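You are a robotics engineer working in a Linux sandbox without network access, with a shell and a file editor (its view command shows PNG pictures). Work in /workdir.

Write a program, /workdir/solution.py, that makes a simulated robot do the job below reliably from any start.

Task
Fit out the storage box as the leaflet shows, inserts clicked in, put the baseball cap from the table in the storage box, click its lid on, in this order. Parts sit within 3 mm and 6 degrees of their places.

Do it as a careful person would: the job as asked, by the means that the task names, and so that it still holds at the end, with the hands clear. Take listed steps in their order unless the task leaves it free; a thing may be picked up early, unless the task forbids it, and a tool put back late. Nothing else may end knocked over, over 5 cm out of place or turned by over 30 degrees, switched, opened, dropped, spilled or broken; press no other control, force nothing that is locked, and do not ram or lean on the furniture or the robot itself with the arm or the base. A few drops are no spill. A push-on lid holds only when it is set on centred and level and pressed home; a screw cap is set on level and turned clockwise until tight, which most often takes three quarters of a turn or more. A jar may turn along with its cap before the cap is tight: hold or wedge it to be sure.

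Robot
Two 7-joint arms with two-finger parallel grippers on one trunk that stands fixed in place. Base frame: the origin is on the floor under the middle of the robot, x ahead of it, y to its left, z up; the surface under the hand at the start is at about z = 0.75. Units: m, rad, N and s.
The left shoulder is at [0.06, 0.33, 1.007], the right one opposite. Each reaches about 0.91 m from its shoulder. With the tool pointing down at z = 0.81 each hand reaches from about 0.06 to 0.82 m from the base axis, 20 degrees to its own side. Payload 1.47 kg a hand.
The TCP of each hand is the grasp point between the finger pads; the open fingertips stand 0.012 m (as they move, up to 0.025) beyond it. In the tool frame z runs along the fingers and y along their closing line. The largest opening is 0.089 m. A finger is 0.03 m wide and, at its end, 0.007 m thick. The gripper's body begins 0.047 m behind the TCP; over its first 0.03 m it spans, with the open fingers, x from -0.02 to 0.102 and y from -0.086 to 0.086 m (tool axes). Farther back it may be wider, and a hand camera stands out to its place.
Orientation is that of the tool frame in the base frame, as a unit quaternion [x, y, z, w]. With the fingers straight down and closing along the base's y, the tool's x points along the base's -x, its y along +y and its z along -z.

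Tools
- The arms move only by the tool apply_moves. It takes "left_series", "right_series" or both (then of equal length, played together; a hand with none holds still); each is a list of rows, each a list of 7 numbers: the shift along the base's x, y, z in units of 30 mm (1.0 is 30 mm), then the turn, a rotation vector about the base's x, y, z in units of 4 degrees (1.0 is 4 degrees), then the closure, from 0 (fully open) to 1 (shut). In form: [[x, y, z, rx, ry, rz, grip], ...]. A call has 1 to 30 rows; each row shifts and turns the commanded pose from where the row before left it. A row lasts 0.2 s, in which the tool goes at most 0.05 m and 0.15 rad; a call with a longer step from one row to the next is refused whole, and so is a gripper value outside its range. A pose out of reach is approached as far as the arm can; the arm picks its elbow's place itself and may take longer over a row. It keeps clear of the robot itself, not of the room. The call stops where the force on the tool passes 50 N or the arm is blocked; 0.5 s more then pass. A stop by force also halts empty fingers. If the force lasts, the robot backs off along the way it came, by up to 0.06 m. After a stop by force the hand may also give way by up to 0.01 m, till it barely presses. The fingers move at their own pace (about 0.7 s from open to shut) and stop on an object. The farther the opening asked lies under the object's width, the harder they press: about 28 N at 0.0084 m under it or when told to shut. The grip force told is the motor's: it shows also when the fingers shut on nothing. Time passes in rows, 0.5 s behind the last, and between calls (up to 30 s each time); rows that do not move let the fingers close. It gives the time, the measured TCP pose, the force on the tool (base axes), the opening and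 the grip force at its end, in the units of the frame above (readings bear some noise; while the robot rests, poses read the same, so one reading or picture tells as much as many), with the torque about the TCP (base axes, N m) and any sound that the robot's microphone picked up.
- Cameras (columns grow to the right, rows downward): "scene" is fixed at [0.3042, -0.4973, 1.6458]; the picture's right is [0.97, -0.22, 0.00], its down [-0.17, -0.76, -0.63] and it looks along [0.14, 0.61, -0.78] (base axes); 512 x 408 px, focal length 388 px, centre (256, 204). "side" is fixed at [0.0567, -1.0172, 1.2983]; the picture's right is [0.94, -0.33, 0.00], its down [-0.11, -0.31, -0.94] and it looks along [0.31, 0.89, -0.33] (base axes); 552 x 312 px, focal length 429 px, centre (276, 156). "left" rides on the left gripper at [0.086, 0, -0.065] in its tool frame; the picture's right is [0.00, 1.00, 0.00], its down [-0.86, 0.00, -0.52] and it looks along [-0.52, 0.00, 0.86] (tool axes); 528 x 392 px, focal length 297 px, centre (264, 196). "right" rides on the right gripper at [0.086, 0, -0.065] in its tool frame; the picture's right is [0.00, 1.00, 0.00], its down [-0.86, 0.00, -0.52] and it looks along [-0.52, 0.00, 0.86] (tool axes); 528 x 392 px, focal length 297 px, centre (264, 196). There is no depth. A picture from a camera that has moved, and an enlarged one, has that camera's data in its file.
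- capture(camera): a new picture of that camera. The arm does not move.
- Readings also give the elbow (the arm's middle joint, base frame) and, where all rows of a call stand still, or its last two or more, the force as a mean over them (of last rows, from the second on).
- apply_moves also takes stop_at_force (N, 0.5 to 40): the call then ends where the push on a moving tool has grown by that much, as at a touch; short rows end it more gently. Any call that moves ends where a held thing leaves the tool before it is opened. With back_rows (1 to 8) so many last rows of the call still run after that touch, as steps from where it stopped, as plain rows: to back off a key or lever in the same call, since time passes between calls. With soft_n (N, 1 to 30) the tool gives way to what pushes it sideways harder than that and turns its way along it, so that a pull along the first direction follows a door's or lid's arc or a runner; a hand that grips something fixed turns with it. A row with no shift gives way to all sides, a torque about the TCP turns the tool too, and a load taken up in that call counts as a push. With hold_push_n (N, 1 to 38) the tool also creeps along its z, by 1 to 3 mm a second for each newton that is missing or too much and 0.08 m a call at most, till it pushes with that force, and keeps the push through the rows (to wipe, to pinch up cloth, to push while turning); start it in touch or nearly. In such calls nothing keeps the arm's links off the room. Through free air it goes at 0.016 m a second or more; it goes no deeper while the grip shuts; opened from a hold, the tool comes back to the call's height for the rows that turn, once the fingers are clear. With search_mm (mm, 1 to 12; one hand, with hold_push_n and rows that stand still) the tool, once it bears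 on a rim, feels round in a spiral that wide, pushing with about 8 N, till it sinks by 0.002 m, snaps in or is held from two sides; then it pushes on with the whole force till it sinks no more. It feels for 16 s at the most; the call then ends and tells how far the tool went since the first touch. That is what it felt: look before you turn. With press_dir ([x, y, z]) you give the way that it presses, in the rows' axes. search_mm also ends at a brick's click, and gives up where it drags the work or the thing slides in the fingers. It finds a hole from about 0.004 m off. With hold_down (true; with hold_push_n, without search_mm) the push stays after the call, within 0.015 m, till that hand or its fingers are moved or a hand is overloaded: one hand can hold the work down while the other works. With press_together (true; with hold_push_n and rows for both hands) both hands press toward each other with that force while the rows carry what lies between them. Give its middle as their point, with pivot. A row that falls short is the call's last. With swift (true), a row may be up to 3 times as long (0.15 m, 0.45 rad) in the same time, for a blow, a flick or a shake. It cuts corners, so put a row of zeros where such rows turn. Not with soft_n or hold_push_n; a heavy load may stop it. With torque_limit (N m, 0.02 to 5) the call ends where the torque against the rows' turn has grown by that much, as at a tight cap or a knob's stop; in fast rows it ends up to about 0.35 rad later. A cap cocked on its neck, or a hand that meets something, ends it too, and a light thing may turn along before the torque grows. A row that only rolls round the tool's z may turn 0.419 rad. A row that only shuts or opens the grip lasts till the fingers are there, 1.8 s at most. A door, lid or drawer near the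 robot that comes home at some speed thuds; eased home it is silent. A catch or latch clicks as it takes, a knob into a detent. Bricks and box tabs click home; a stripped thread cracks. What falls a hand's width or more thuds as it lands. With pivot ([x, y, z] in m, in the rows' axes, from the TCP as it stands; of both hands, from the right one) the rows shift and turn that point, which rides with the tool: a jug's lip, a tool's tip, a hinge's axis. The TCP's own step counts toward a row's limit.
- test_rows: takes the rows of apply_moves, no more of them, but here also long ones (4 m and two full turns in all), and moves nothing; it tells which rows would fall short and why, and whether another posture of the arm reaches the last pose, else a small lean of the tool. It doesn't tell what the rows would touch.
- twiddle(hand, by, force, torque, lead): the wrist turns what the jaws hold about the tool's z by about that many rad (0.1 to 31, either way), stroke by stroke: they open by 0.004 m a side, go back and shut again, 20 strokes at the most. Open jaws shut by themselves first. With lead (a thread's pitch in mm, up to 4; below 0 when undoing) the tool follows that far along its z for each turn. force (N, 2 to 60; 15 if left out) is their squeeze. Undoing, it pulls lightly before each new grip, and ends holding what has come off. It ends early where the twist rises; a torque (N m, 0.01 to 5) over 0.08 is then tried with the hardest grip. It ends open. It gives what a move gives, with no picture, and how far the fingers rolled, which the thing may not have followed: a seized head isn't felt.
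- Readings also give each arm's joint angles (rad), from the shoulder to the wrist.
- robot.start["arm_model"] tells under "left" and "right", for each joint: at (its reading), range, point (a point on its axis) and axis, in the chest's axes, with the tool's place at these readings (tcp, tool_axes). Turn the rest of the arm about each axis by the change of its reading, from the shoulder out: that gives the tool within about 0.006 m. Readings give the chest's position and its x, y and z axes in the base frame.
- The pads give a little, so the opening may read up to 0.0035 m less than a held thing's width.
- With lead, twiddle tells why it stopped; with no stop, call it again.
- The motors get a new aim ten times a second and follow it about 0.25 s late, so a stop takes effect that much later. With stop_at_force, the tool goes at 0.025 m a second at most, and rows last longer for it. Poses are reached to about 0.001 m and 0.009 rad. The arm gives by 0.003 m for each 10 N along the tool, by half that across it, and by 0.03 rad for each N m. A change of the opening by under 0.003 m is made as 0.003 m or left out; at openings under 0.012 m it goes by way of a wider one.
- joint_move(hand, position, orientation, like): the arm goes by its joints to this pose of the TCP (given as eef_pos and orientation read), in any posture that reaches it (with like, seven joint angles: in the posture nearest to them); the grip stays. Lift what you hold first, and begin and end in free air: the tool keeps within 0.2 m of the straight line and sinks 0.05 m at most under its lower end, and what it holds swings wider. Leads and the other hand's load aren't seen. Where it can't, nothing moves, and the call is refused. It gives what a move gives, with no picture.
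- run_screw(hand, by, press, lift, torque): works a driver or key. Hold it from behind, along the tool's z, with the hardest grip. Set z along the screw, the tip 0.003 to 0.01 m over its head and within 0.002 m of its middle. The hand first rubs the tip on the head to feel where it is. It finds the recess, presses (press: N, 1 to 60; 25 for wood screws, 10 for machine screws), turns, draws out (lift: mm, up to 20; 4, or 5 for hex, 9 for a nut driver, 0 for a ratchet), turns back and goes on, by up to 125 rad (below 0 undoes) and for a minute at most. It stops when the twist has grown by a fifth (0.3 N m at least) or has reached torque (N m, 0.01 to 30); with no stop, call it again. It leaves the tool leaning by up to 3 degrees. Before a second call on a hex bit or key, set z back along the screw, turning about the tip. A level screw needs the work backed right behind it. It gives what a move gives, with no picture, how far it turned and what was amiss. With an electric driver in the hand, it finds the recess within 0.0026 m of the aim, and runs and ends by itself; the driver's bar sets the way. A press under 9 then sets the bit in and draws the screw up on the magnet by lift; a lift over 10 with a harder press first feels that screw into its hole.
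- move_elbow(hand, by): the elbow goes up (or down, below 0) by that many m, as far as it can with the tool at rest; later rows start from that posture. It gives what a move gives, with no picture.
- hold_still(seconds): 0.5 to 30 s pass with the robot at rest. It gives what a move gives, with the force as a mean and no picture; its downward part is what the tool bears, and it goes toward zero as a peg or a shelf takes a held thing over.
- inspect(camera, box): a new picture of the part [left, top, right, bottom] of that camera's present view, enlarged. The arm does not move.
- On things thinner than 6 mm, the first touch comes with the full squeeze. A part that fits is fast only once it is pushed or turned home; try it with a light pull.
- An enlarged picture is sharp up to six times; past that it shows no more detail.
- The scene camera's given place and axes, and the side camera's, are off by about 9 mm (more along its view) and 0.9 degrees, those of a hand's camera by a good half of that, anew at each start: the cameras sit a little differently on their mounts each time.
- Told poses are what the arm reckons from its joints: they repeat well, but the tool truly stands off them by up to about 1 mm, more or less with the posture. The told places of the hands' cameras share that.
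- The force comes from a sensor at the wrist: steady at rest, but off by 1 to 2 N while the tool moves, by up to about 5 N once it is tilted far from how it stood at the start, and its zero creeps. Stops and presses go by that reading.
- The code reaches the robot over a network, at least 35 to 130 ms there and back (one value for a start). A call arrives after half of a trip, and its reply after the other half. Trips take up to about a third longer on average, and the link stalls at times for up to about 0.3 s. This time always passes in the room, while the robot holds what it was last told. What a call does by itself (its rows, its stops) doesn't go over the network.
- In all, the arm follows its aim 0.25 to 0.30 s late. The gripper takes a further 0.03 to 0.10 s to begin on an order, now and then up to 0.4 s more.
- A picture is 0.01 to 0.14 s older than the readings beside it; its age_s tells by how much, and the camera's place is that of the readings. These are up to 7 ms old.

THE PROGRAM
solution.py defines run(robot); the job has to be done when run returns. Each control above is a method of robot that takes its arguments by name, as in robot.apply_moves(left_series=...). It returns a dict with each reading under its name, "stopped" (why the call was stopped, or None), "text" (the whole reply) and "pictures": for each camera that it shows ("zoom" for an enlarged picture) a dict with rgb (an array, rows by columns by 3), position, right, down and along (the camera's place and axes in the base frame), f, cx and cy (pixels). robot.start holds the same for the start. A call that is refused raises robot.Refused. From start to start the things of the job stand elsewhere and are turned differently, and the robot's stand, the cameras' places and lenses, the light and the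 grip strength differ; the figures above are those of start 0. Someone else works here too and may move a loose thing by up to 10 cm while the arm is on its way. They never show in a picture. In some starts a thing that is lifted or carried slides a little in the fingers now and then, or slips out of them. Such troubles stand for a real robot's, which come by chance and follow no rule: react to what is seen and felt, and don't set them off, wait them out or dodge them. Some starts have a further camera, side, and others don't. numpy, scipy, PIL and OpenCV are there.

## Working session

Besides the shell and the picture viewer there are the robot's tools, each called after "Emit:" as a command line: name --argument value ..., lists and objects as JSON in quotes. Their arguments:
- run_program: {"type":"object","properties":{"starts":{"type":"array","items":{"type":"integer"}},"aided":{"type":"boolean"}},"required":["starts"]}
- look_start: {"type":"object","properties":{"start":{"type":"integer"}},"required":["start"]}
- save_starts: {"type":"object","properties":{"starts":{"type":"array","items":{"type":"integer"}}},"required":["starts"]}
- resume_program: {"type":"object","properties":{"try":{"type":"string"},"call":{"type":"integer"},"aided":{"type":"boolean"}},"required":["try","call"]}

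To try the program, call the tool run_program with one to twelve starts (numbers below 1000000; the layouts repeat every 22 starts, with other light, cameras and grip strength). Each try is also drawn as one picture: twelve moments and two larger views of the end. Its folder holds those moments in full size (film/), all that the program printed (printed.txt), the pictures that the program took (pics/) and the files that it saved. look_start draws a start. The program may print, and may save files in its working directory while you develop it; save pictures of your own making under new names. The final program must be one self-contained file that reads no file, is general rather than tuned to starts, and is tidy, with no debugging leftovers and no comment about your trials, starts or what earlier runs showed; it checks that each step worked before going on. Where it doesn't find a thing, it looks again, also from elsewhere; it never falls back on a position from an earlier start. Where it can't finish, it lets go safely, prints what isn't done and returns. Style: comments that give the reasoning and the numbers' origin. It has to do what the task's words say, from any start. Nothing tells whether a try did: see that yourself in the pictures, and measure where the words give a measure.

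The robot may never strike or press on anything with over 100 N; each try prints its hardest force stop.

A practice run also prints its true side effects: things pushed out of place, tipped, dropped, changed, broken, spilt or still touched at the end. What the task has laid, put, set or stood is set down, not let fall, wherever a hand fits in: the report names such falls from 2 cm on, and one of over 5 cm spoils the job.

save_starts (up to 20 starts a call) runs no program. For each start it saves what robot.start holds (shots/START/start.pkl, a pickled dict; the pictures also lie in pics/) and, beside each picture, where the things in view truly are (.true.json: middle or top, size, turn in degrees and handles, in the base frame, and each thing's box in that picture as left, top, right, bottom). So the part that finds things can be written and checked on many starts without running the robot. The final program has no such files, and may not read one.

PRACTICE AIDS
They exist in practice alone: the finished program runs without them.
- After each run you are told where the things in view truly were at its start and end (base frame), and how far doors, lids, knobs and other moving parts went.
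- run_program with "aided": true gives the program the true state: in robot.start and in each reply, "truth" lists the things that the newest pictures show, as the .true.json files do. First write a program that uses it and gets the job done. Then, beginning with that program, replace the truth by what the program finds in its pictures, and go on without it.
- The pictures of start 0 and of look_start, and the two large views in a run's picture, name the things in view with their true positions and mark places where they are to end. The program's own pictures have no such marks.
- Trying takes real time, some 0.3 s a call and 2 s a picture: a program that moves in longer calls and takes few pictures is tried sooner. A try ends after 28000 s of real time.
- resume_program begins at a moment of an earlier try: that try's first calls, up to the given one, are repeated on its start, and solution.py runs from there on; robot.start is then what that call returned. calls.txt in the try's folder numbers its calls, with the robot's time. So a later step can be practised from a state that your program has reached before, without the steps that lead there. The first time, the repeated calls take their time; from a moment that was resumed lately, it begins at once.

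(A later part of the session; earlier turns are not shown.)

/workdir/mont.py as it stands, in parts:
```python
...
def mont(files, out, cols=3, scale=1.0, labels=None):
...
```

```bash
cd /workdir && ls -la && cat lib0.py && cat vis0.py
```

```text
total 80
drwxr-xr-x  7 agent agent 4096 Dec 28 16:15 .
drwxr-xr-x 22 root  root  4096 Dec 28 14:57 ..
-rw-r--r--  1 agent agent  608 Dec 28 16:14 ba.npy
-rw-r--r--  1 agent agent 2513 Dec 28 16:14 ba.py
-rw-r--r--  1 agent agent  368 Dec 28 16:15 fing.npy
-rw-r--r--  1 agent agent 2845 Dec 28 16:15 fing.py
-rw-r--r--  1 agent agent 2322 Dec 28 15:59 kin.py
-rw-r--r--  1 agent agent 5594 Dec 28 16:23 lib0.py
-rw-r--r--  1 agent agent  785 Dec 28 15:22 mont.py
drwxr-xr-x  2 agent agent 4096 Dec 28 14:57 pics
drwxr-xr-x 25 agent agent 4096 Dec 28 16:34 runs
drwxr-xr-x 42 agent agent 4096 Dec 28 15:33 shots
-rw-r--r--  1 agent agent 6796 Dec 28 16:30 solution.py
drwxr-xr-x  3 agent agent 4096 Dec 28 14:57 start0
drwxr-xr-x  2 agent agent 4096 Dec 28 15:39 v
-rw-r--r--  1 agent agent 2230 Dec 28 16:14 vis0.py
import numpy as np, pickle
from scipy.spatial.transform import Rotation as Rot

def toolR(yaw, pitch=0.0, roll=0.0):
    return (Rot.from_euler('z',yaw,degrees=True)*Rot.from_euler('y',-pitch,degrees=True)*Rot.from_euler('x',roll,degrees=True)*Rot.from_quat([0,1,0,0]))
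def frame(z,x):
    z=np.array(z,float);z/=np.linalg.norm(z);x=np.array(x,float);x=x-z*(x@z);x/=np.linalg.norm(x)
    return Rot.from_matrix(np.c_[x,np.cross(z,x),z])
def proj(c,P):
    d=np.array(P)-c['position']
    z=d@c['along']
    return c['cx']+c['f']*(d@c['right'])/z, c['cy']+c['f']*(d@c['down'])/z
class R:
    def __init__(s,robot):
        s.r=robot; s.last=robot.start; s.grip={'left':0,'right':0}; s.log=[]
        s.truth={}
        s.note(robot.start)
    def note(s,a):
        for t in a.get('truth') or []:
            if 'centre' in t: s.truth[t['name']]=t
    def pose(s,h):
        return np.array(s.last[h+'_eef_pos']),Rot.from_quat(s.last[h+'_orientation'])
    def say(s,h,tag=''):
        a=s.last
        extra={k:v for k,v in a.items() if 'sound' in k or 'heard' in k}
        print(tag,'t',a['time_s'],a[h+'_eef_pos'],'F',a[h+'_ft_force'],'M',a[h+'_moment'],'gap',a[h+'_finger_gap'],a[h+'_grasp_force'],(a['stopped'] or '')[:110],extra or '')
    def rows(s,h,rows,**kw):
        s.last=s.r.apply_moves(**{h+'_series':rows},**kw)
        return s.last
    def move(s,h,p,q=None,step=0.04,settle=0,rstep=0.13,**kw):
        p0,q0=s.pose(h)
        q=q if q is not None else q0
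        d=np.array(p)-p0; rv=(q*q0.inv()).as_rotvec()
        n=int(max(1,np.ceil(np.linalg.norm(d)/step),np.ceil(np.linalg.norm(rv)/rstep)))
        rows=[list(d/n/0.03)+list(np.degrees(rv)/n/4)+[s.grip[h]]]*n+[[0]*6+[s.grip[h]]]*settle
        while rows:
            s.rows(h,rows[:30],**kw); rows=rows[30:]
            if s.last['stopped']: break
        if s.last['stopped'] or np.linalg.norm(s.pose(h)[0]-p)>0.004: s.say(h,'!! '+str(np.round(p,3)))
        return s.last
    def exact(s,h,p,q=None,**kw):
        q=q if q is not None else s.pose(h)[1]
        s.move(h,p,q,settle=2,**kw); return s.move(h,p,q,settle=1)
    def rel(s,h,d,**kw):
        return s.move(h,s.pose(h)[0]+d,**kw)
    def setgrip(s,h,g):
        s.grip[h]=g; return s.rows(h,[[0]*6+[g]])
    def cap(s,cam,tag='',box=None):
        a=s.r.capture(camera=cam) if box is None else s.r.inspect(camera=cam,box=[int(b) for b in box])
        c=dict(a['pictures'][cam if box is None else 'zoom'])
        c.update(cam=cam,tag=tag,read={k:v for k,v in a.items() if k not in('pictures','text')},last={k:v for k,v in s.last.items() if k not in('pictures','text')})
        s.log.append(c); s.note(a); return c
    def zoom(s,c,P,w,tag=''):
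        u,v=proj(c,P)
        H,W=c['rgb'].shape[:2]
        h=w*H/W
        u=np.clip(u,w/2,W-w/2);v=np.clip(v,h/2,H-h/2)
        return s.cap(c['cam'],tag,[u-w/2,v-h/2,u+w/2,v+h/2])
    def save(s):
        pickle.dump(dict(start=s.r.start,log=s.log),open('log.pkl','wb'))
def aim(P,dist,yaw,tilt):
    """tool pose whose camera looks at P from dist; tilt = camera axis from vertical"""
    q=toolR(yaw,tilt-31.1)
    al=q.apply([-0.517,0,0.856]); cam=np.array(P)-dist*al
    return cam-q.apply([0.086,0,-0.065]),q
def rodr(a,t):
    K=np.array([[0,-a[2],a[1]],[a[2],0,-a[0]],[-a[1],a[0],0]])
    return np.eye(3)+np.sin(t)*K+(1-np.cos(t))*K@K
class Kin:
    def __init__(s,st,h):
        m=st['arm_model'][h]
        s.at=np.array(m['at']);s.rng=np.array(m['range']);s.pt=np.array(m['point'])+st['chest position']
        s.ax=np.array(m['axis']);s.ax/=np.linalg.norm(s.ax,axis=1)[:,None]
        s.tcp=np.array(m['tcp'])+st['chest position'];s.R=np.array(m['tool_axes']).T
    def fk(s,q):
        R=np.eye(3);t=np.zeros(3);P=[];A=[]
        for i in range(7):
            P.append(R@s.pt[i]+t);A.append(R@s.ax[i])
            Ri=rodr(s.ax[i],q[i]-s.at[i])
            t=t+R@(s.pt[i]-Ri@s.pt[i]);R=R@Ri
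        return R@s.tcp+t,R@s.R,np.array(P),np.array(A)
    def ik(s,p,R,q0,margin=0.05,it=100):
        q=np.array(q0,float)
        for k in range(it):
            t,Rt,P,A=s.fk(q)
            e=np.r_[p-t,0.3*Rot.from_matrix(R@Rt.T).as_rotvec()]
            if np.linalg.norm(e)<2e-4: break
            J=np.r_[np.cross(A,t-P).T,0.3*A.T]
            d=J.T@np.linalg.solve(J@J.T+1e-4*np.eye(6),e)
            d*=min(1,0.3/np.abs(d).max())
            q=np.clip(q+d,s.rng[:,0]+margin,s.rng[:,1]-margin)
        return q,np.linalg.norm(e)
def natural(r,K,h,p,q):
    sh=K.pt[0];az=np.arctan2(p[1]-sh[1],p[0]-sh[0])
    like,e=K.ik(np.array(p),q.as_matrix(),[az*(-1 if h=='left' else 1),0.2,0,1.3,0,1.1,0])
    r.last=r.r.joint_move(hand=h,position=list(p),orientation=list(q.as_quat()),like=list(like))
def other(r): return [l for l in r.last['text'].split('\n') if not l.startswith(('left_','right_','left j','right j','chest','time','stopped'))]
def press(r,h,F,step=0.004,verbose=True):
    p0,q0=r.pose(h);tot=np.zeros(3);az=p0[:2]-[0.06,0.33];az/=np.linalg.norm(az)
    for k in range(14):
        p,q=r.pose(h);f=r.last[h+'_ft_force'][2]
        if f>F-1.5: break
        dz=min(step,(F-f)*0.0004)
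        d=np.r_[p0[:2]-p[:2]-0.3*dz*az,-dz];tot+=d
        r.rows(h,[list(d/0.03)+[0,0,0,r.grip[h]]])
        if verbose or other(r): r.say(h,'p%.4f'%tot[2]);print(other(r),end='')
        if r.last['stopped']: break
    r.rows(h,[list(-tot/0.03/2)+[0,0,0,r.grip[h]]]*2);r.say(h,'back')
def tr(r,h,*names):
    c=r.cap(h)
    for t in c['read']['truth']:
        if t['name'] in names and 'centre' in t: print('   ',t['name'],t['centre'],t.get('yaw'),t.get('tilt'),t.get('foot_top_z'))
    return c
import numpy as np, cv2, pickle
from scipy.spatial.transform import Rotation as Rot
from scipy.optimize import least_squares
from scipy.ndimage import map_coordinates, gaussian_filter1d
np.set_printoptions(precision=2,suppress=True,linewidth=170)
A=np.radians(31.15)
NOM_R=np.array([[0,1,0],[-np.cos(A),0,-np.sin(A)],[-np.sin(A),0,np.cos(A)]]).T  # camera axes in tool
NOM_T=np.array([0.0864,0,-0.065])
class Cam:
    def __init__(s,c,cal=np.zeros(6)):
        R=np.c_[c['right'],c['down'],c['along']];u,_,v=np.linalg.svd(R);R=u@v
        s.toolR=R@NOM_R.T; s.toolp=c['position']-s.toolR@NOM_T
        s.p=c['position']+R@cal[:3]; s.R=R@Rot.from_rotvec(cal[3:]).as_matrix()
        s.f=c['f'];s.c=np.array([c['cx'],c['cy']])-0.5;s.rgb=c['rgb']
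    def proj(s,P):
        d=(P-s.p)@s.R
        return s.f*d[...,:2]/d[...,2:]+s.c
    def ray(s,uv):
        uv=np.asarray(uv,float)
        return np.concatenate([(uv-s.c)/s.f,np.ones(uv.shape[:-1]+(1,))],-1)@s.R.T
    def onz(s,uv,z):
        d=s.ray(uv);return s.p+d*((z-s.p[2])/d[...,2:])
    def ortho(s,o,ax,ay,w,h,res,img=None):
        X,Y=np.meshgrid(np.arange(-w,w+1e-9,res),np.arange(-h,h+1e-9,res))
        uv=s.proj(np.array(o)+X[...,None]*ax+Y[...,None]*ay).astype('f4')
        return cv2.remap(s.rgb if img is None else img,uv[...,0],uv[...,1],cv2.INTER_CUBIC)
def rrect(a,b,r,step):
    P=[];N=[]
    for k,(sx,sy) in enumerate(((1,1),(-1,1),(-1,-1),(1,-1))):
        n=max(2,int(r*np.pi/2/step))
        t=(k+(np.arange(n)+.5)/n)*np.pi/2
        d=np.c_[np.cos(t),np.sin(t)];P.append(d*r+[sx*(a-r),sy*(b-r)]);N.append(d)
    return P,N
def edges(img,uv,n,w,sig=0.7,sign=1):
    t=np.arange(-w-2,w+2.01,0.25)
    pts=uv[:,None]+t[None,:,None]*n[:,None]
    tg=np.c_[-n[:,1],n[:,0]]
    pr=sum(map_coordinates(img,[pts[...,1]+k*tg[:,1:],pts[...,0]+k*tg[:,:1]],order=1,mode='nearest') for k in(-1,0,1))/3
    g=gaussian_filter1d(pr,sig*4,axis=1,order=1)*4
    g=np.abs(g) if sign==0 else g*sign
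    g2=g[:,8:-8];i=g2.argmax(1)+8;r=np.arange(len(uv))
    a,b,c=g[r,i-1],g[r,i],g[r,i+1]
    off=t[i]+0.25*np.clip(0.5*(a-c)/np.minimum(a-2*b+c,-1e-9),-1,1)
    H,W=img.shape
    ok=(uv[:,0]>2)&(uv[:,0]<W-3)&(uv[:,1]>2)&(uv[:,1]<H-3)&(i>8)&(i<len(t)-9)
    return off,b*ok
```

```bash
cd /workdir && cat mont.py && cat kin.py && cat fing.py && ls runs && ls runs/011_start0 && cat runs/011_start0/printed.txt | head -50
```

```text
import sys
from PIL import Image, ImageDraw
def mont(files, out, cols=3, scale=1.0, labels=None):
    ims=[Image.open(f).convert('RGB') if isinstance(f,str) else Image.fromarray(f) for f in files]
    ims=[i.resize((int(i.width*scale),int(i.height*scale)),Image.LANCZOS) for i in ims]
    w=max(i.width for i in ims);h=max(i.height for i in ims)
    rows=(len(ims)+cols-1)//cols
    M=Image.new('RGB',(w*cols,h*rows))
    d=ImageDraw.Draw(M)
    for k,i in enumerate(ims):
        M.paste(i,((k%cols)*w,(k//cols)*h))
        l=labels[k] if labels else (files[k][-28:] if isinstance(files[k],str) else str(k))
        d.text(((k%cols)*w+3,(k//cols)*h+3),l,fill=(255,255,0))
    M.save(out)
if __name__=='__main__':
    mont(sys.argv[4:],sys.argv[1],int(sys.argv[2]),float(sys.argv[3]))
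import numpy as np, pickle
from scipy.spatial.transform import Rotation as Rot
def rodr(a,t):
    K=np.array([[0,-a[2],a[1]],[a[2],0,-a[0]],[-a[1],a[0],0]])
    return np.eye(3)+np.sin(t)*K+(1-np.cos(t))*K@K
class Kin:
    def __init__(s,st,h):
        m=st['arm_model'][h]
        s.at=np.array(m['at']);s.rng=np.array(m['range']);s.pt=np.array(m['point'])+st['chest position']
        s.ax=np.array(m['axis']);s.ax/=np.linalg.norm(s.ax,axis=1)[:,None]
        s.tcp=np.array(m['tcp'])+st['chest position'];s.R=np.array(m['tool_axes']).T
    def fk(s,q):
        R=np.eye(3);t=np.zeros(3);P=[];A=[]
        for i in range(7):
            P.append(R@s.pt[i]+t);A.append(R@s.ax[i])
            Ri=rodr(s.ax[i],q[i]-s.at[i])
            t=t+R@(s.pt[i]-Ri@s.pt[i]);R=R@Ri
        return R@s.tcp+t,R@s.R,np.array(P),np.array(A)
    def ik(s,p,R,q0,margin=0.05,it=100):
        q=np.array(q0,float)
        for k in range(it):
            t,Rt,P,A=s.fk(q)
            e=np.r_[p-t,0.3*Rot.from_matrix(R@Rt.T).as_rotvec()]
            if np.linalg.norm(e)<2e-4: break
            J=np.r_[np.cross(A,t-P).T,0.3*A.T]
            d=J.T@np.linalg.solve(J@J.T+1e-4*np.eye(6),e)
            d*=min(1,0.3/np.abs(d).max())
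            q=np.clip(q+d,s.rng[:,0]+margin,s.rng[:,1]-margin)
        return q,np.linalg.norm(e)
def frame(z,x):
    z=np.array(z,float);z/=np.linalg.norm(z);x=np.array(x,float);x-=z*(x@z);x/=np.linalg.norm(x)
    return np.c_[x,np.cross(z,x),z]
if __name__=='__main__':
    st=pickle.load(open('shots/0/start.pkl','rb'))
    K=Kin(st,'left')
    np.set_printoptions(precision=2,suppress=True,linewidth=150)
    print(K.fk(np.zeros(7))[0],K.fk(np.zeros(7))[1],K.fk(np.zeros(7))[2],K.fk(np.zeros(7))[3])
    rng=np.random.default_rng(0)
    def best(p,R):
        out=[]
        for k in range(25):
            q,e=K.ik(np.array(p),R,K.at if k==0 else rng.uniform(K.rng[:,0],K.rng[:,1]))
            if e<1e-3: out.append(q)
        return out
    for p in ([0.6,0.82,0.76],[0.5,0.82,0.76],[0.45,0.82,0.76],[0.6,0.62,0.76],[0.4,0.72,0.76]):
        for az in (-90,-60,-45,-30,0):
            z=[np.cos(np.radians(az)),np.sin(np.radians(az)),0]
            res=[]
            for sg in (1,-1):
                R=frame(z,sg*np.cross([0,0,1],z))
                res.append(len(best(p,R)))
            print(p,az,res)
from vis0 import *
S=(11,12,13,15,19)
xb=np.load('ba.npy')
DD=[pickle.load(open(f'runs/007_start{s}/log.pkl','rb')) for s in S]
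L0=np.array([[[.016,.0512,.006],[.016,.0512,-.004]],[[.015,.047,.0105],[.015,.0495,.0105]],[[.010,.0444,.0105],[-.011,.0444,.0105]],[[-.015,.0444,.007],[-.015,.0444,-.022]],[[.006,.058,-.004],[.006,.058,-.024]]])
CNT=(12,5,18,24,18)
def pts(L):
    P=np.concatenate([a+np.linspace(0,1,n)[:,None]*(b-a) for (a,b),n in zip(L,CNT)]);T=np.concatenate([np.tile(b-a,(n,1)) for (a,b),n in zip(L,CNT)])
    return np.r_[P,P*[1,-1,1]],np.r_[T,T*[1,-1,1]]
def pr(c,cal,L):
    C=Cam(c,cal);P,T=pts(L)
    uv=C.proj(P@C.toolR.T+C.toolp);t=C.proj((P+0.01*T)@C.toolR.T+C.toolp)-uv
    n=np.c_[t[:,1],-t[:,0]];n/=np.linalg.norm(n,axis=1)[:,None]
    mid=C.proj(np.c_[0*P[:,0]+0.008,0.047*np.sign(P[:,1]),0*P[:,0]-0.005]@C.toolR.T+C.toolp)
    return uv,n*np.sign(((uv-mid)*n).sum(1))[:,None]
def lum(c): return c['rgb'].astype('f4').mean(2)
def observe(c,cal,L,w,im=None):
    uv,n=pr(c,cal,L);o,s=edges(lum(c) if im is None else im,uv,n,w,sign=1)
    return uv+o[:,None]*n,n,s>8
if __name__=='__main__':
    V=[]
    for i,D in enumerate(DD):
        fs=[c for c in D['log'] if c['tag']!='F'];c=dict(fs[0]);c['rgb']=np.median([f['rgb'] for f in fs],0);V.append(c)
    cal0=xb[:50].reshape(5,10)[:,:6]
    def mk(p):
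        L=L0.copy()
        L[0,:,:2]+=p[0:2];L[1,:,0]+=p[2];L[1,:,2]+=p[3];L[2,:,1:]+=p[4:6];L[3,:,:2]+=p[6:8];L[4,:,:2]+=p[8:10]
        for k in(0,3,4): L[k,:,1]+=p[10]*L[k,:,2]
        return L
    x=np.r_[np.zeros(11),cal0.ravel()]
    for w in (6,4,2,2):
        obs=[observe(c,x[11+6*i:17+6*i],mk(x),w) for i,c in enumerate(V)]
        def res(x):
            L=mk(x);out=[]
            for i,(c,(q,n,ok)) in enumerate(zip(V,obs)):
                cal=x[11+6*i:17+6*i]
                out+=[((pr(c,cal,L)[0]-q)*n).sum(1)[ok],(cal-cal0[i])/([0.0005]*3+[0.002]*3)*0.3]
            return np.r_[np.concatenate(out),x[:10]/0.002*0.3,x[10]/0.02*0.3]
        s=least_squares(res,x,loss='soft_l1',f_scale=0.2,x_scale=0.001);x=s.x
        print(np.median(np.abs(s.fun)),x[:11]*1000)
    L=mk(x);print(repr(np.round(L*1000,2)));np.save('fing.npy',L)
    for i,D in enumerate(DD):
        print(S[i],'ba',cal0[i,:3]*1000,np.degrees(cal0[i,3:]))
        for cs in ([V[i]],[D['start']['pictures']['left']],D['log'][-2:],D['log'][11:13]):
            cal=x[11+6*i:17+6*i].copy()
            for w in (3,2):
                obs=[observe(c,cal,L,w*c['f']/296) for c in cs]
                s=least_squares(lambda cal:np.concatenate([((pr(c,cal,L)[0]-q)*n).sum(1)[ok] for c,(q,n,ok) in zip(cs,obs)]),cal,loss='soft_l1',f_scale=0.2,x_scale=0.001);cal=s.x
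            e=cal-cal0[i]
            print('    d',e[:3]*1000,np.degrees(e[3:]),'err at 0.16',(e[:3]+np.cross(e[3:],[0,0.01,0.16]))*1000,round(np.median(abs(s.fun)),2))
003_start0
004_start0
005_start0
006_start0
007_start11
007_start12
007_start13
007_start15
007_start19
008_start0
009_start11
010_start11
011_start0
011_start1
011_start10
011_start14
011_start2
011_start3
011_start4
011_start5
011_start6
011_start7
011_start9
calls.txt
film
film.png
log.pkl
pics
printed.txt
solution.py
```

View /workdir/start0/pics/000_scene.png

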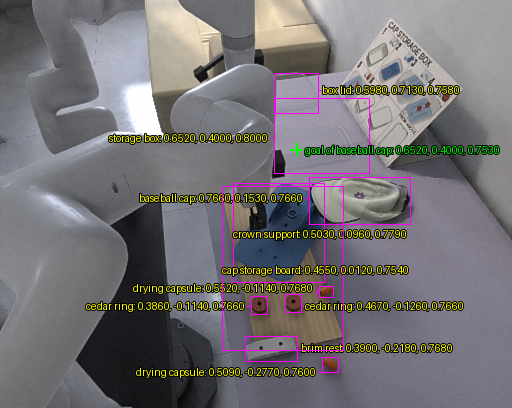

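```bash
cd /workdir && cat solution.py | sed -n '/^def run/,$p' && python3 -c "
import pickle
from mont import mont
S=(0,1,2,3,4,5,6,7,9,10,14)
ims=[];lab=[]
for s in S[:6]:
    D=pickle.load(open(f'runs/011_start{s}/log.pkl','rb'))
    print(s,[(c['tag'],c['cam']) for c in D['log']])
    for c in D['log']:
        if c['tag']=='survey': ims.append(c['rgb']);lab.append(f'{s} {c[\"cam\"]}')
mont(ims,'v/a.png',4,0.9,lab)
"
```

```text
def run(robot):
    r=R(robot)
    K={h:Kin(robot.start,h) for h in('left','right')}
    natural(r,K['right'],'right',*aim([0.42,-0.22,0.75],0.45,180,0))
    natural(r,K['left'],'left',*aim([0.58,0.30,0.75],0.48,180,0))
    robot.hold_still(seconds=0.5)
    a=r.cap('right','survey');b=r.cap('left','survey')
    T={}
    for c in (robot.start,a['read'],b['read']):
        for t in c['truth']:
            if 'centre' in t: T[(t['name'],tuple(t['centre']))]=t
    rng=np.random.default_rng(int(robot.start['left_eef_pos'][0]*1e4))
    h='left'
    B=np.array(r.truth['storage box']['centre']);L=B+[-0.06,0.31,-0.04]
    r.move(h,*aim(B+[0.02,0,-0.05],0.36,180,0),settle=4);r.cap(h,'box')
    r.move(h,*aim(L,0.36,200,0),settle=4);r.cap(h,'lid')
    r.move(h,*aim(L+[-0.08,0.05,0],0.26,200,0),settle=4);r.cap(h,'lid2')
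    h='right'
    for (name,c),t in sorted(T.items(),key=lambda k:k[0][1][1]):
        if name in('brim rest','cedar ring','drying capsule'):
            az=np.degrees(np.arctan2(c[1]+0.33,c[0]-0.06))
            r.move(h,*aim(np.array(c)+np.r_[rng.normal(size=2)*0.01,0],0.21,az+180+rng.uniform(-70,70),rng.uniform(5,31)),settle=3)
            r.cap(h,name)['thing']=t
    r.save()
0 [('survey', 'right'), ('survey', 'left'), ('box', 'left'), ('lid', 'left'), ('lid2', 'left'), ('drying capsule', 'right'), ('brim rest', 'right'), ('cedar ring', 'right'), ('cedar ring', 'right'), ('drying capsule', 'right')]
1 [('survey', 'right'), ('survey', 'left'), ('box', 'left'), ('lid', 'left'), ('lid2', 'left'), ('brim rest', 'right'), ('drying capsule', 'right'), ('drying capsule', 'right'), ('cedar ring', 'right'), ('cedar ring', 'right')]
2 [('survey', 'right'), ('survey', 'left'), ('box', 'left'), ('lid', 'left'), ('lid2', 'left'), ('brim rest', 'right'), ('cedar ring', 'right'), ('drying capsule', 'right'), ('cedar ring', 'right'), ('drying capsule', 'right')]
3 [('survey', 'right'), ('survey', 'left'), ('box', 'left'), ('lid', 'left'), ('lid2', 'left'), ('brim rest', 'right'), ('drying capsule', 'right'), ('cedar ring', 'right'), ('cedar ring', 'right'), ('drying capsule', 'right')]
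4 [('survey', 'right'), ('survey', 'left'), ('box', 'left'), ('lid', 'left'), ('lid2', 'left'), ('brim rest', 'right'), ('drying capsule', 'right'), ('drying capsule', 'right'), ('cedar ring', 'right'), ('cedar ring', 'right')]
5 [('survey', 'right'), ('survey', 'left'), ('box', 'left'), ('lid', 'left'), ('lid2', 'left'), ('brim rest', 'right'), ('drying capsule', 'right'), ('drying capsule', 'right'), ('cedar ring', 'right'), ('cedar ring', 'right')]
```

View /workdir/v/a.png

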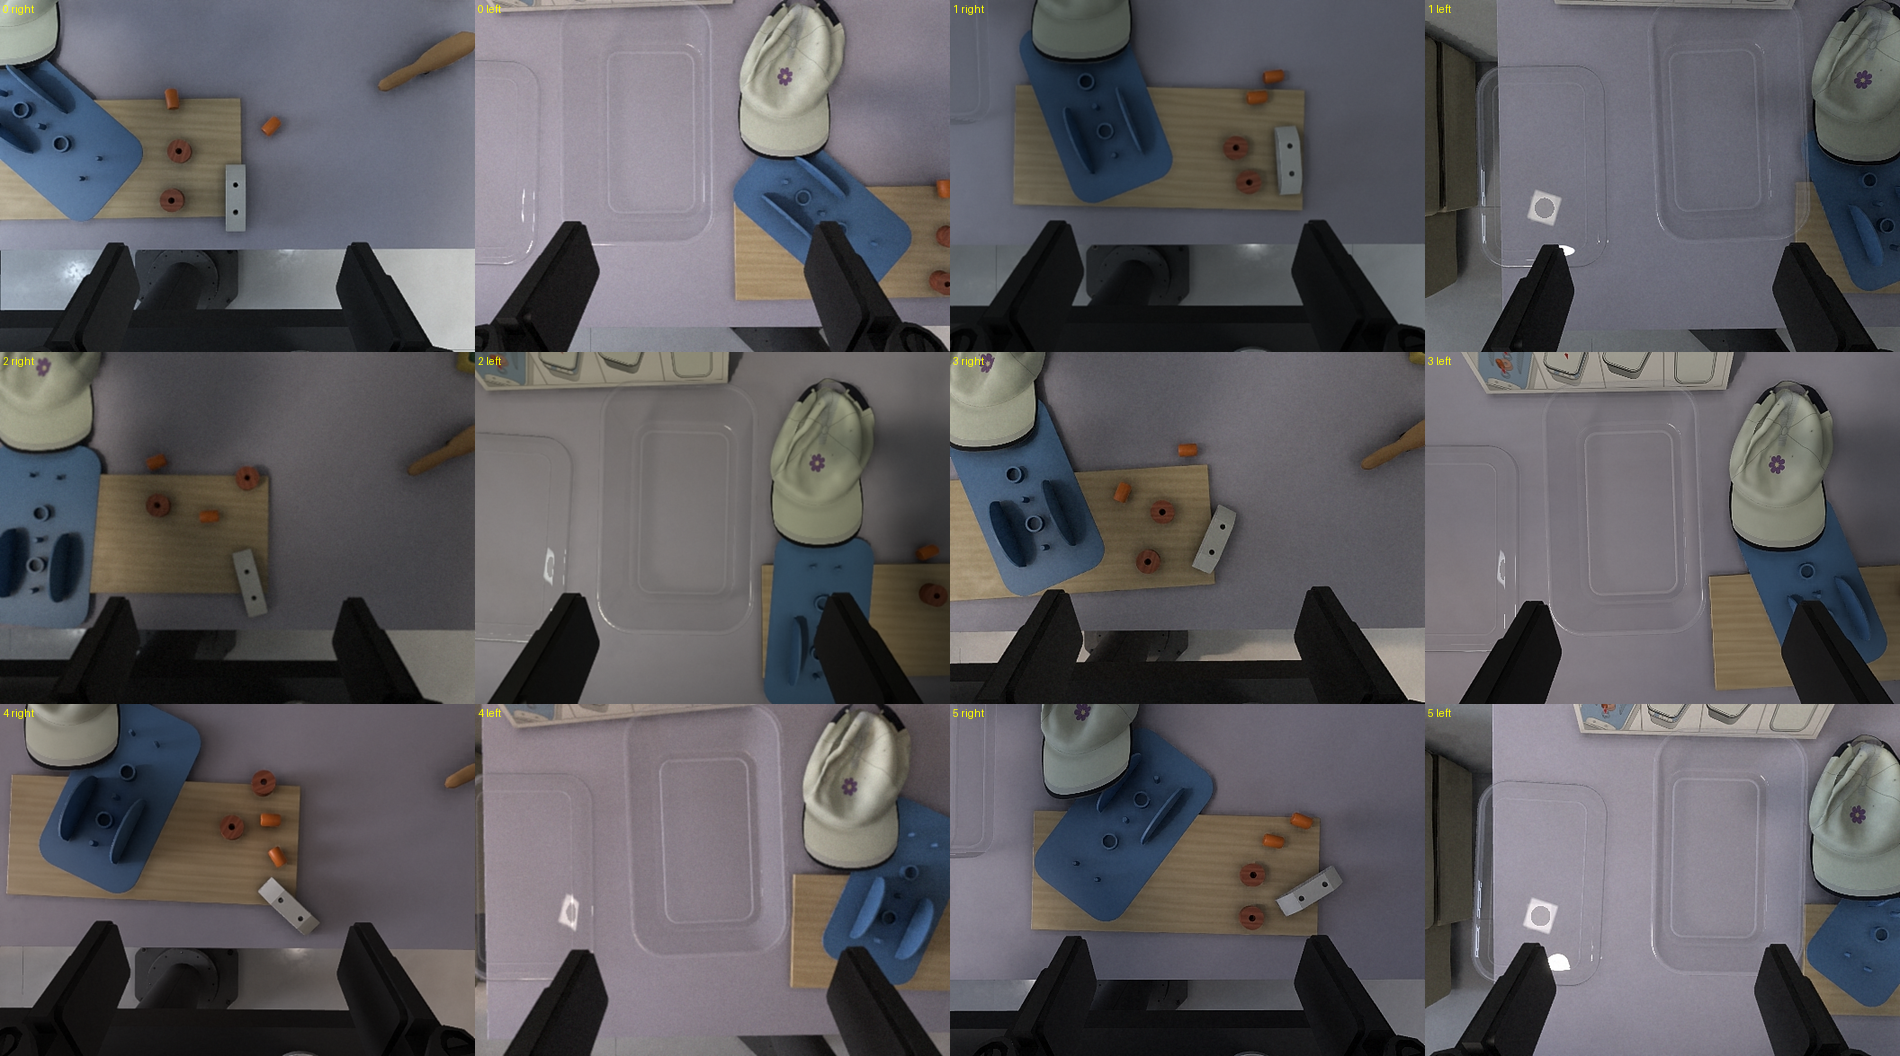

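```bash
cd /workdir && python3 -c "
import pickle
from mont import mont
S=(0,1,2,3,4,5,6,7,9,10,14)
ims=[];lab=[];ims2=[];lab2=[]
for s in S:
    D=pickle.load(open(f'runs/011_start{s}/log.pkl','rb'))
    for c in D['log']:
        if c['tag'] in('box','lid','lid2') and s in (0,1,2,6): ims.append(c['rgb']);lab.append(f'{s} {c[\"tag\"]}')
        if 'thing' in c: ims2.append(c['rgb'][96:296,164:364]);lab2.append(f'{s} {c[\"thing\"].get(\"tilt\")}')
mont(ims,'v/a.png',3,1,lab)
mont(ims2,'v/b.png',10,0.9,lab2)
"
```

```text
(no output)
```

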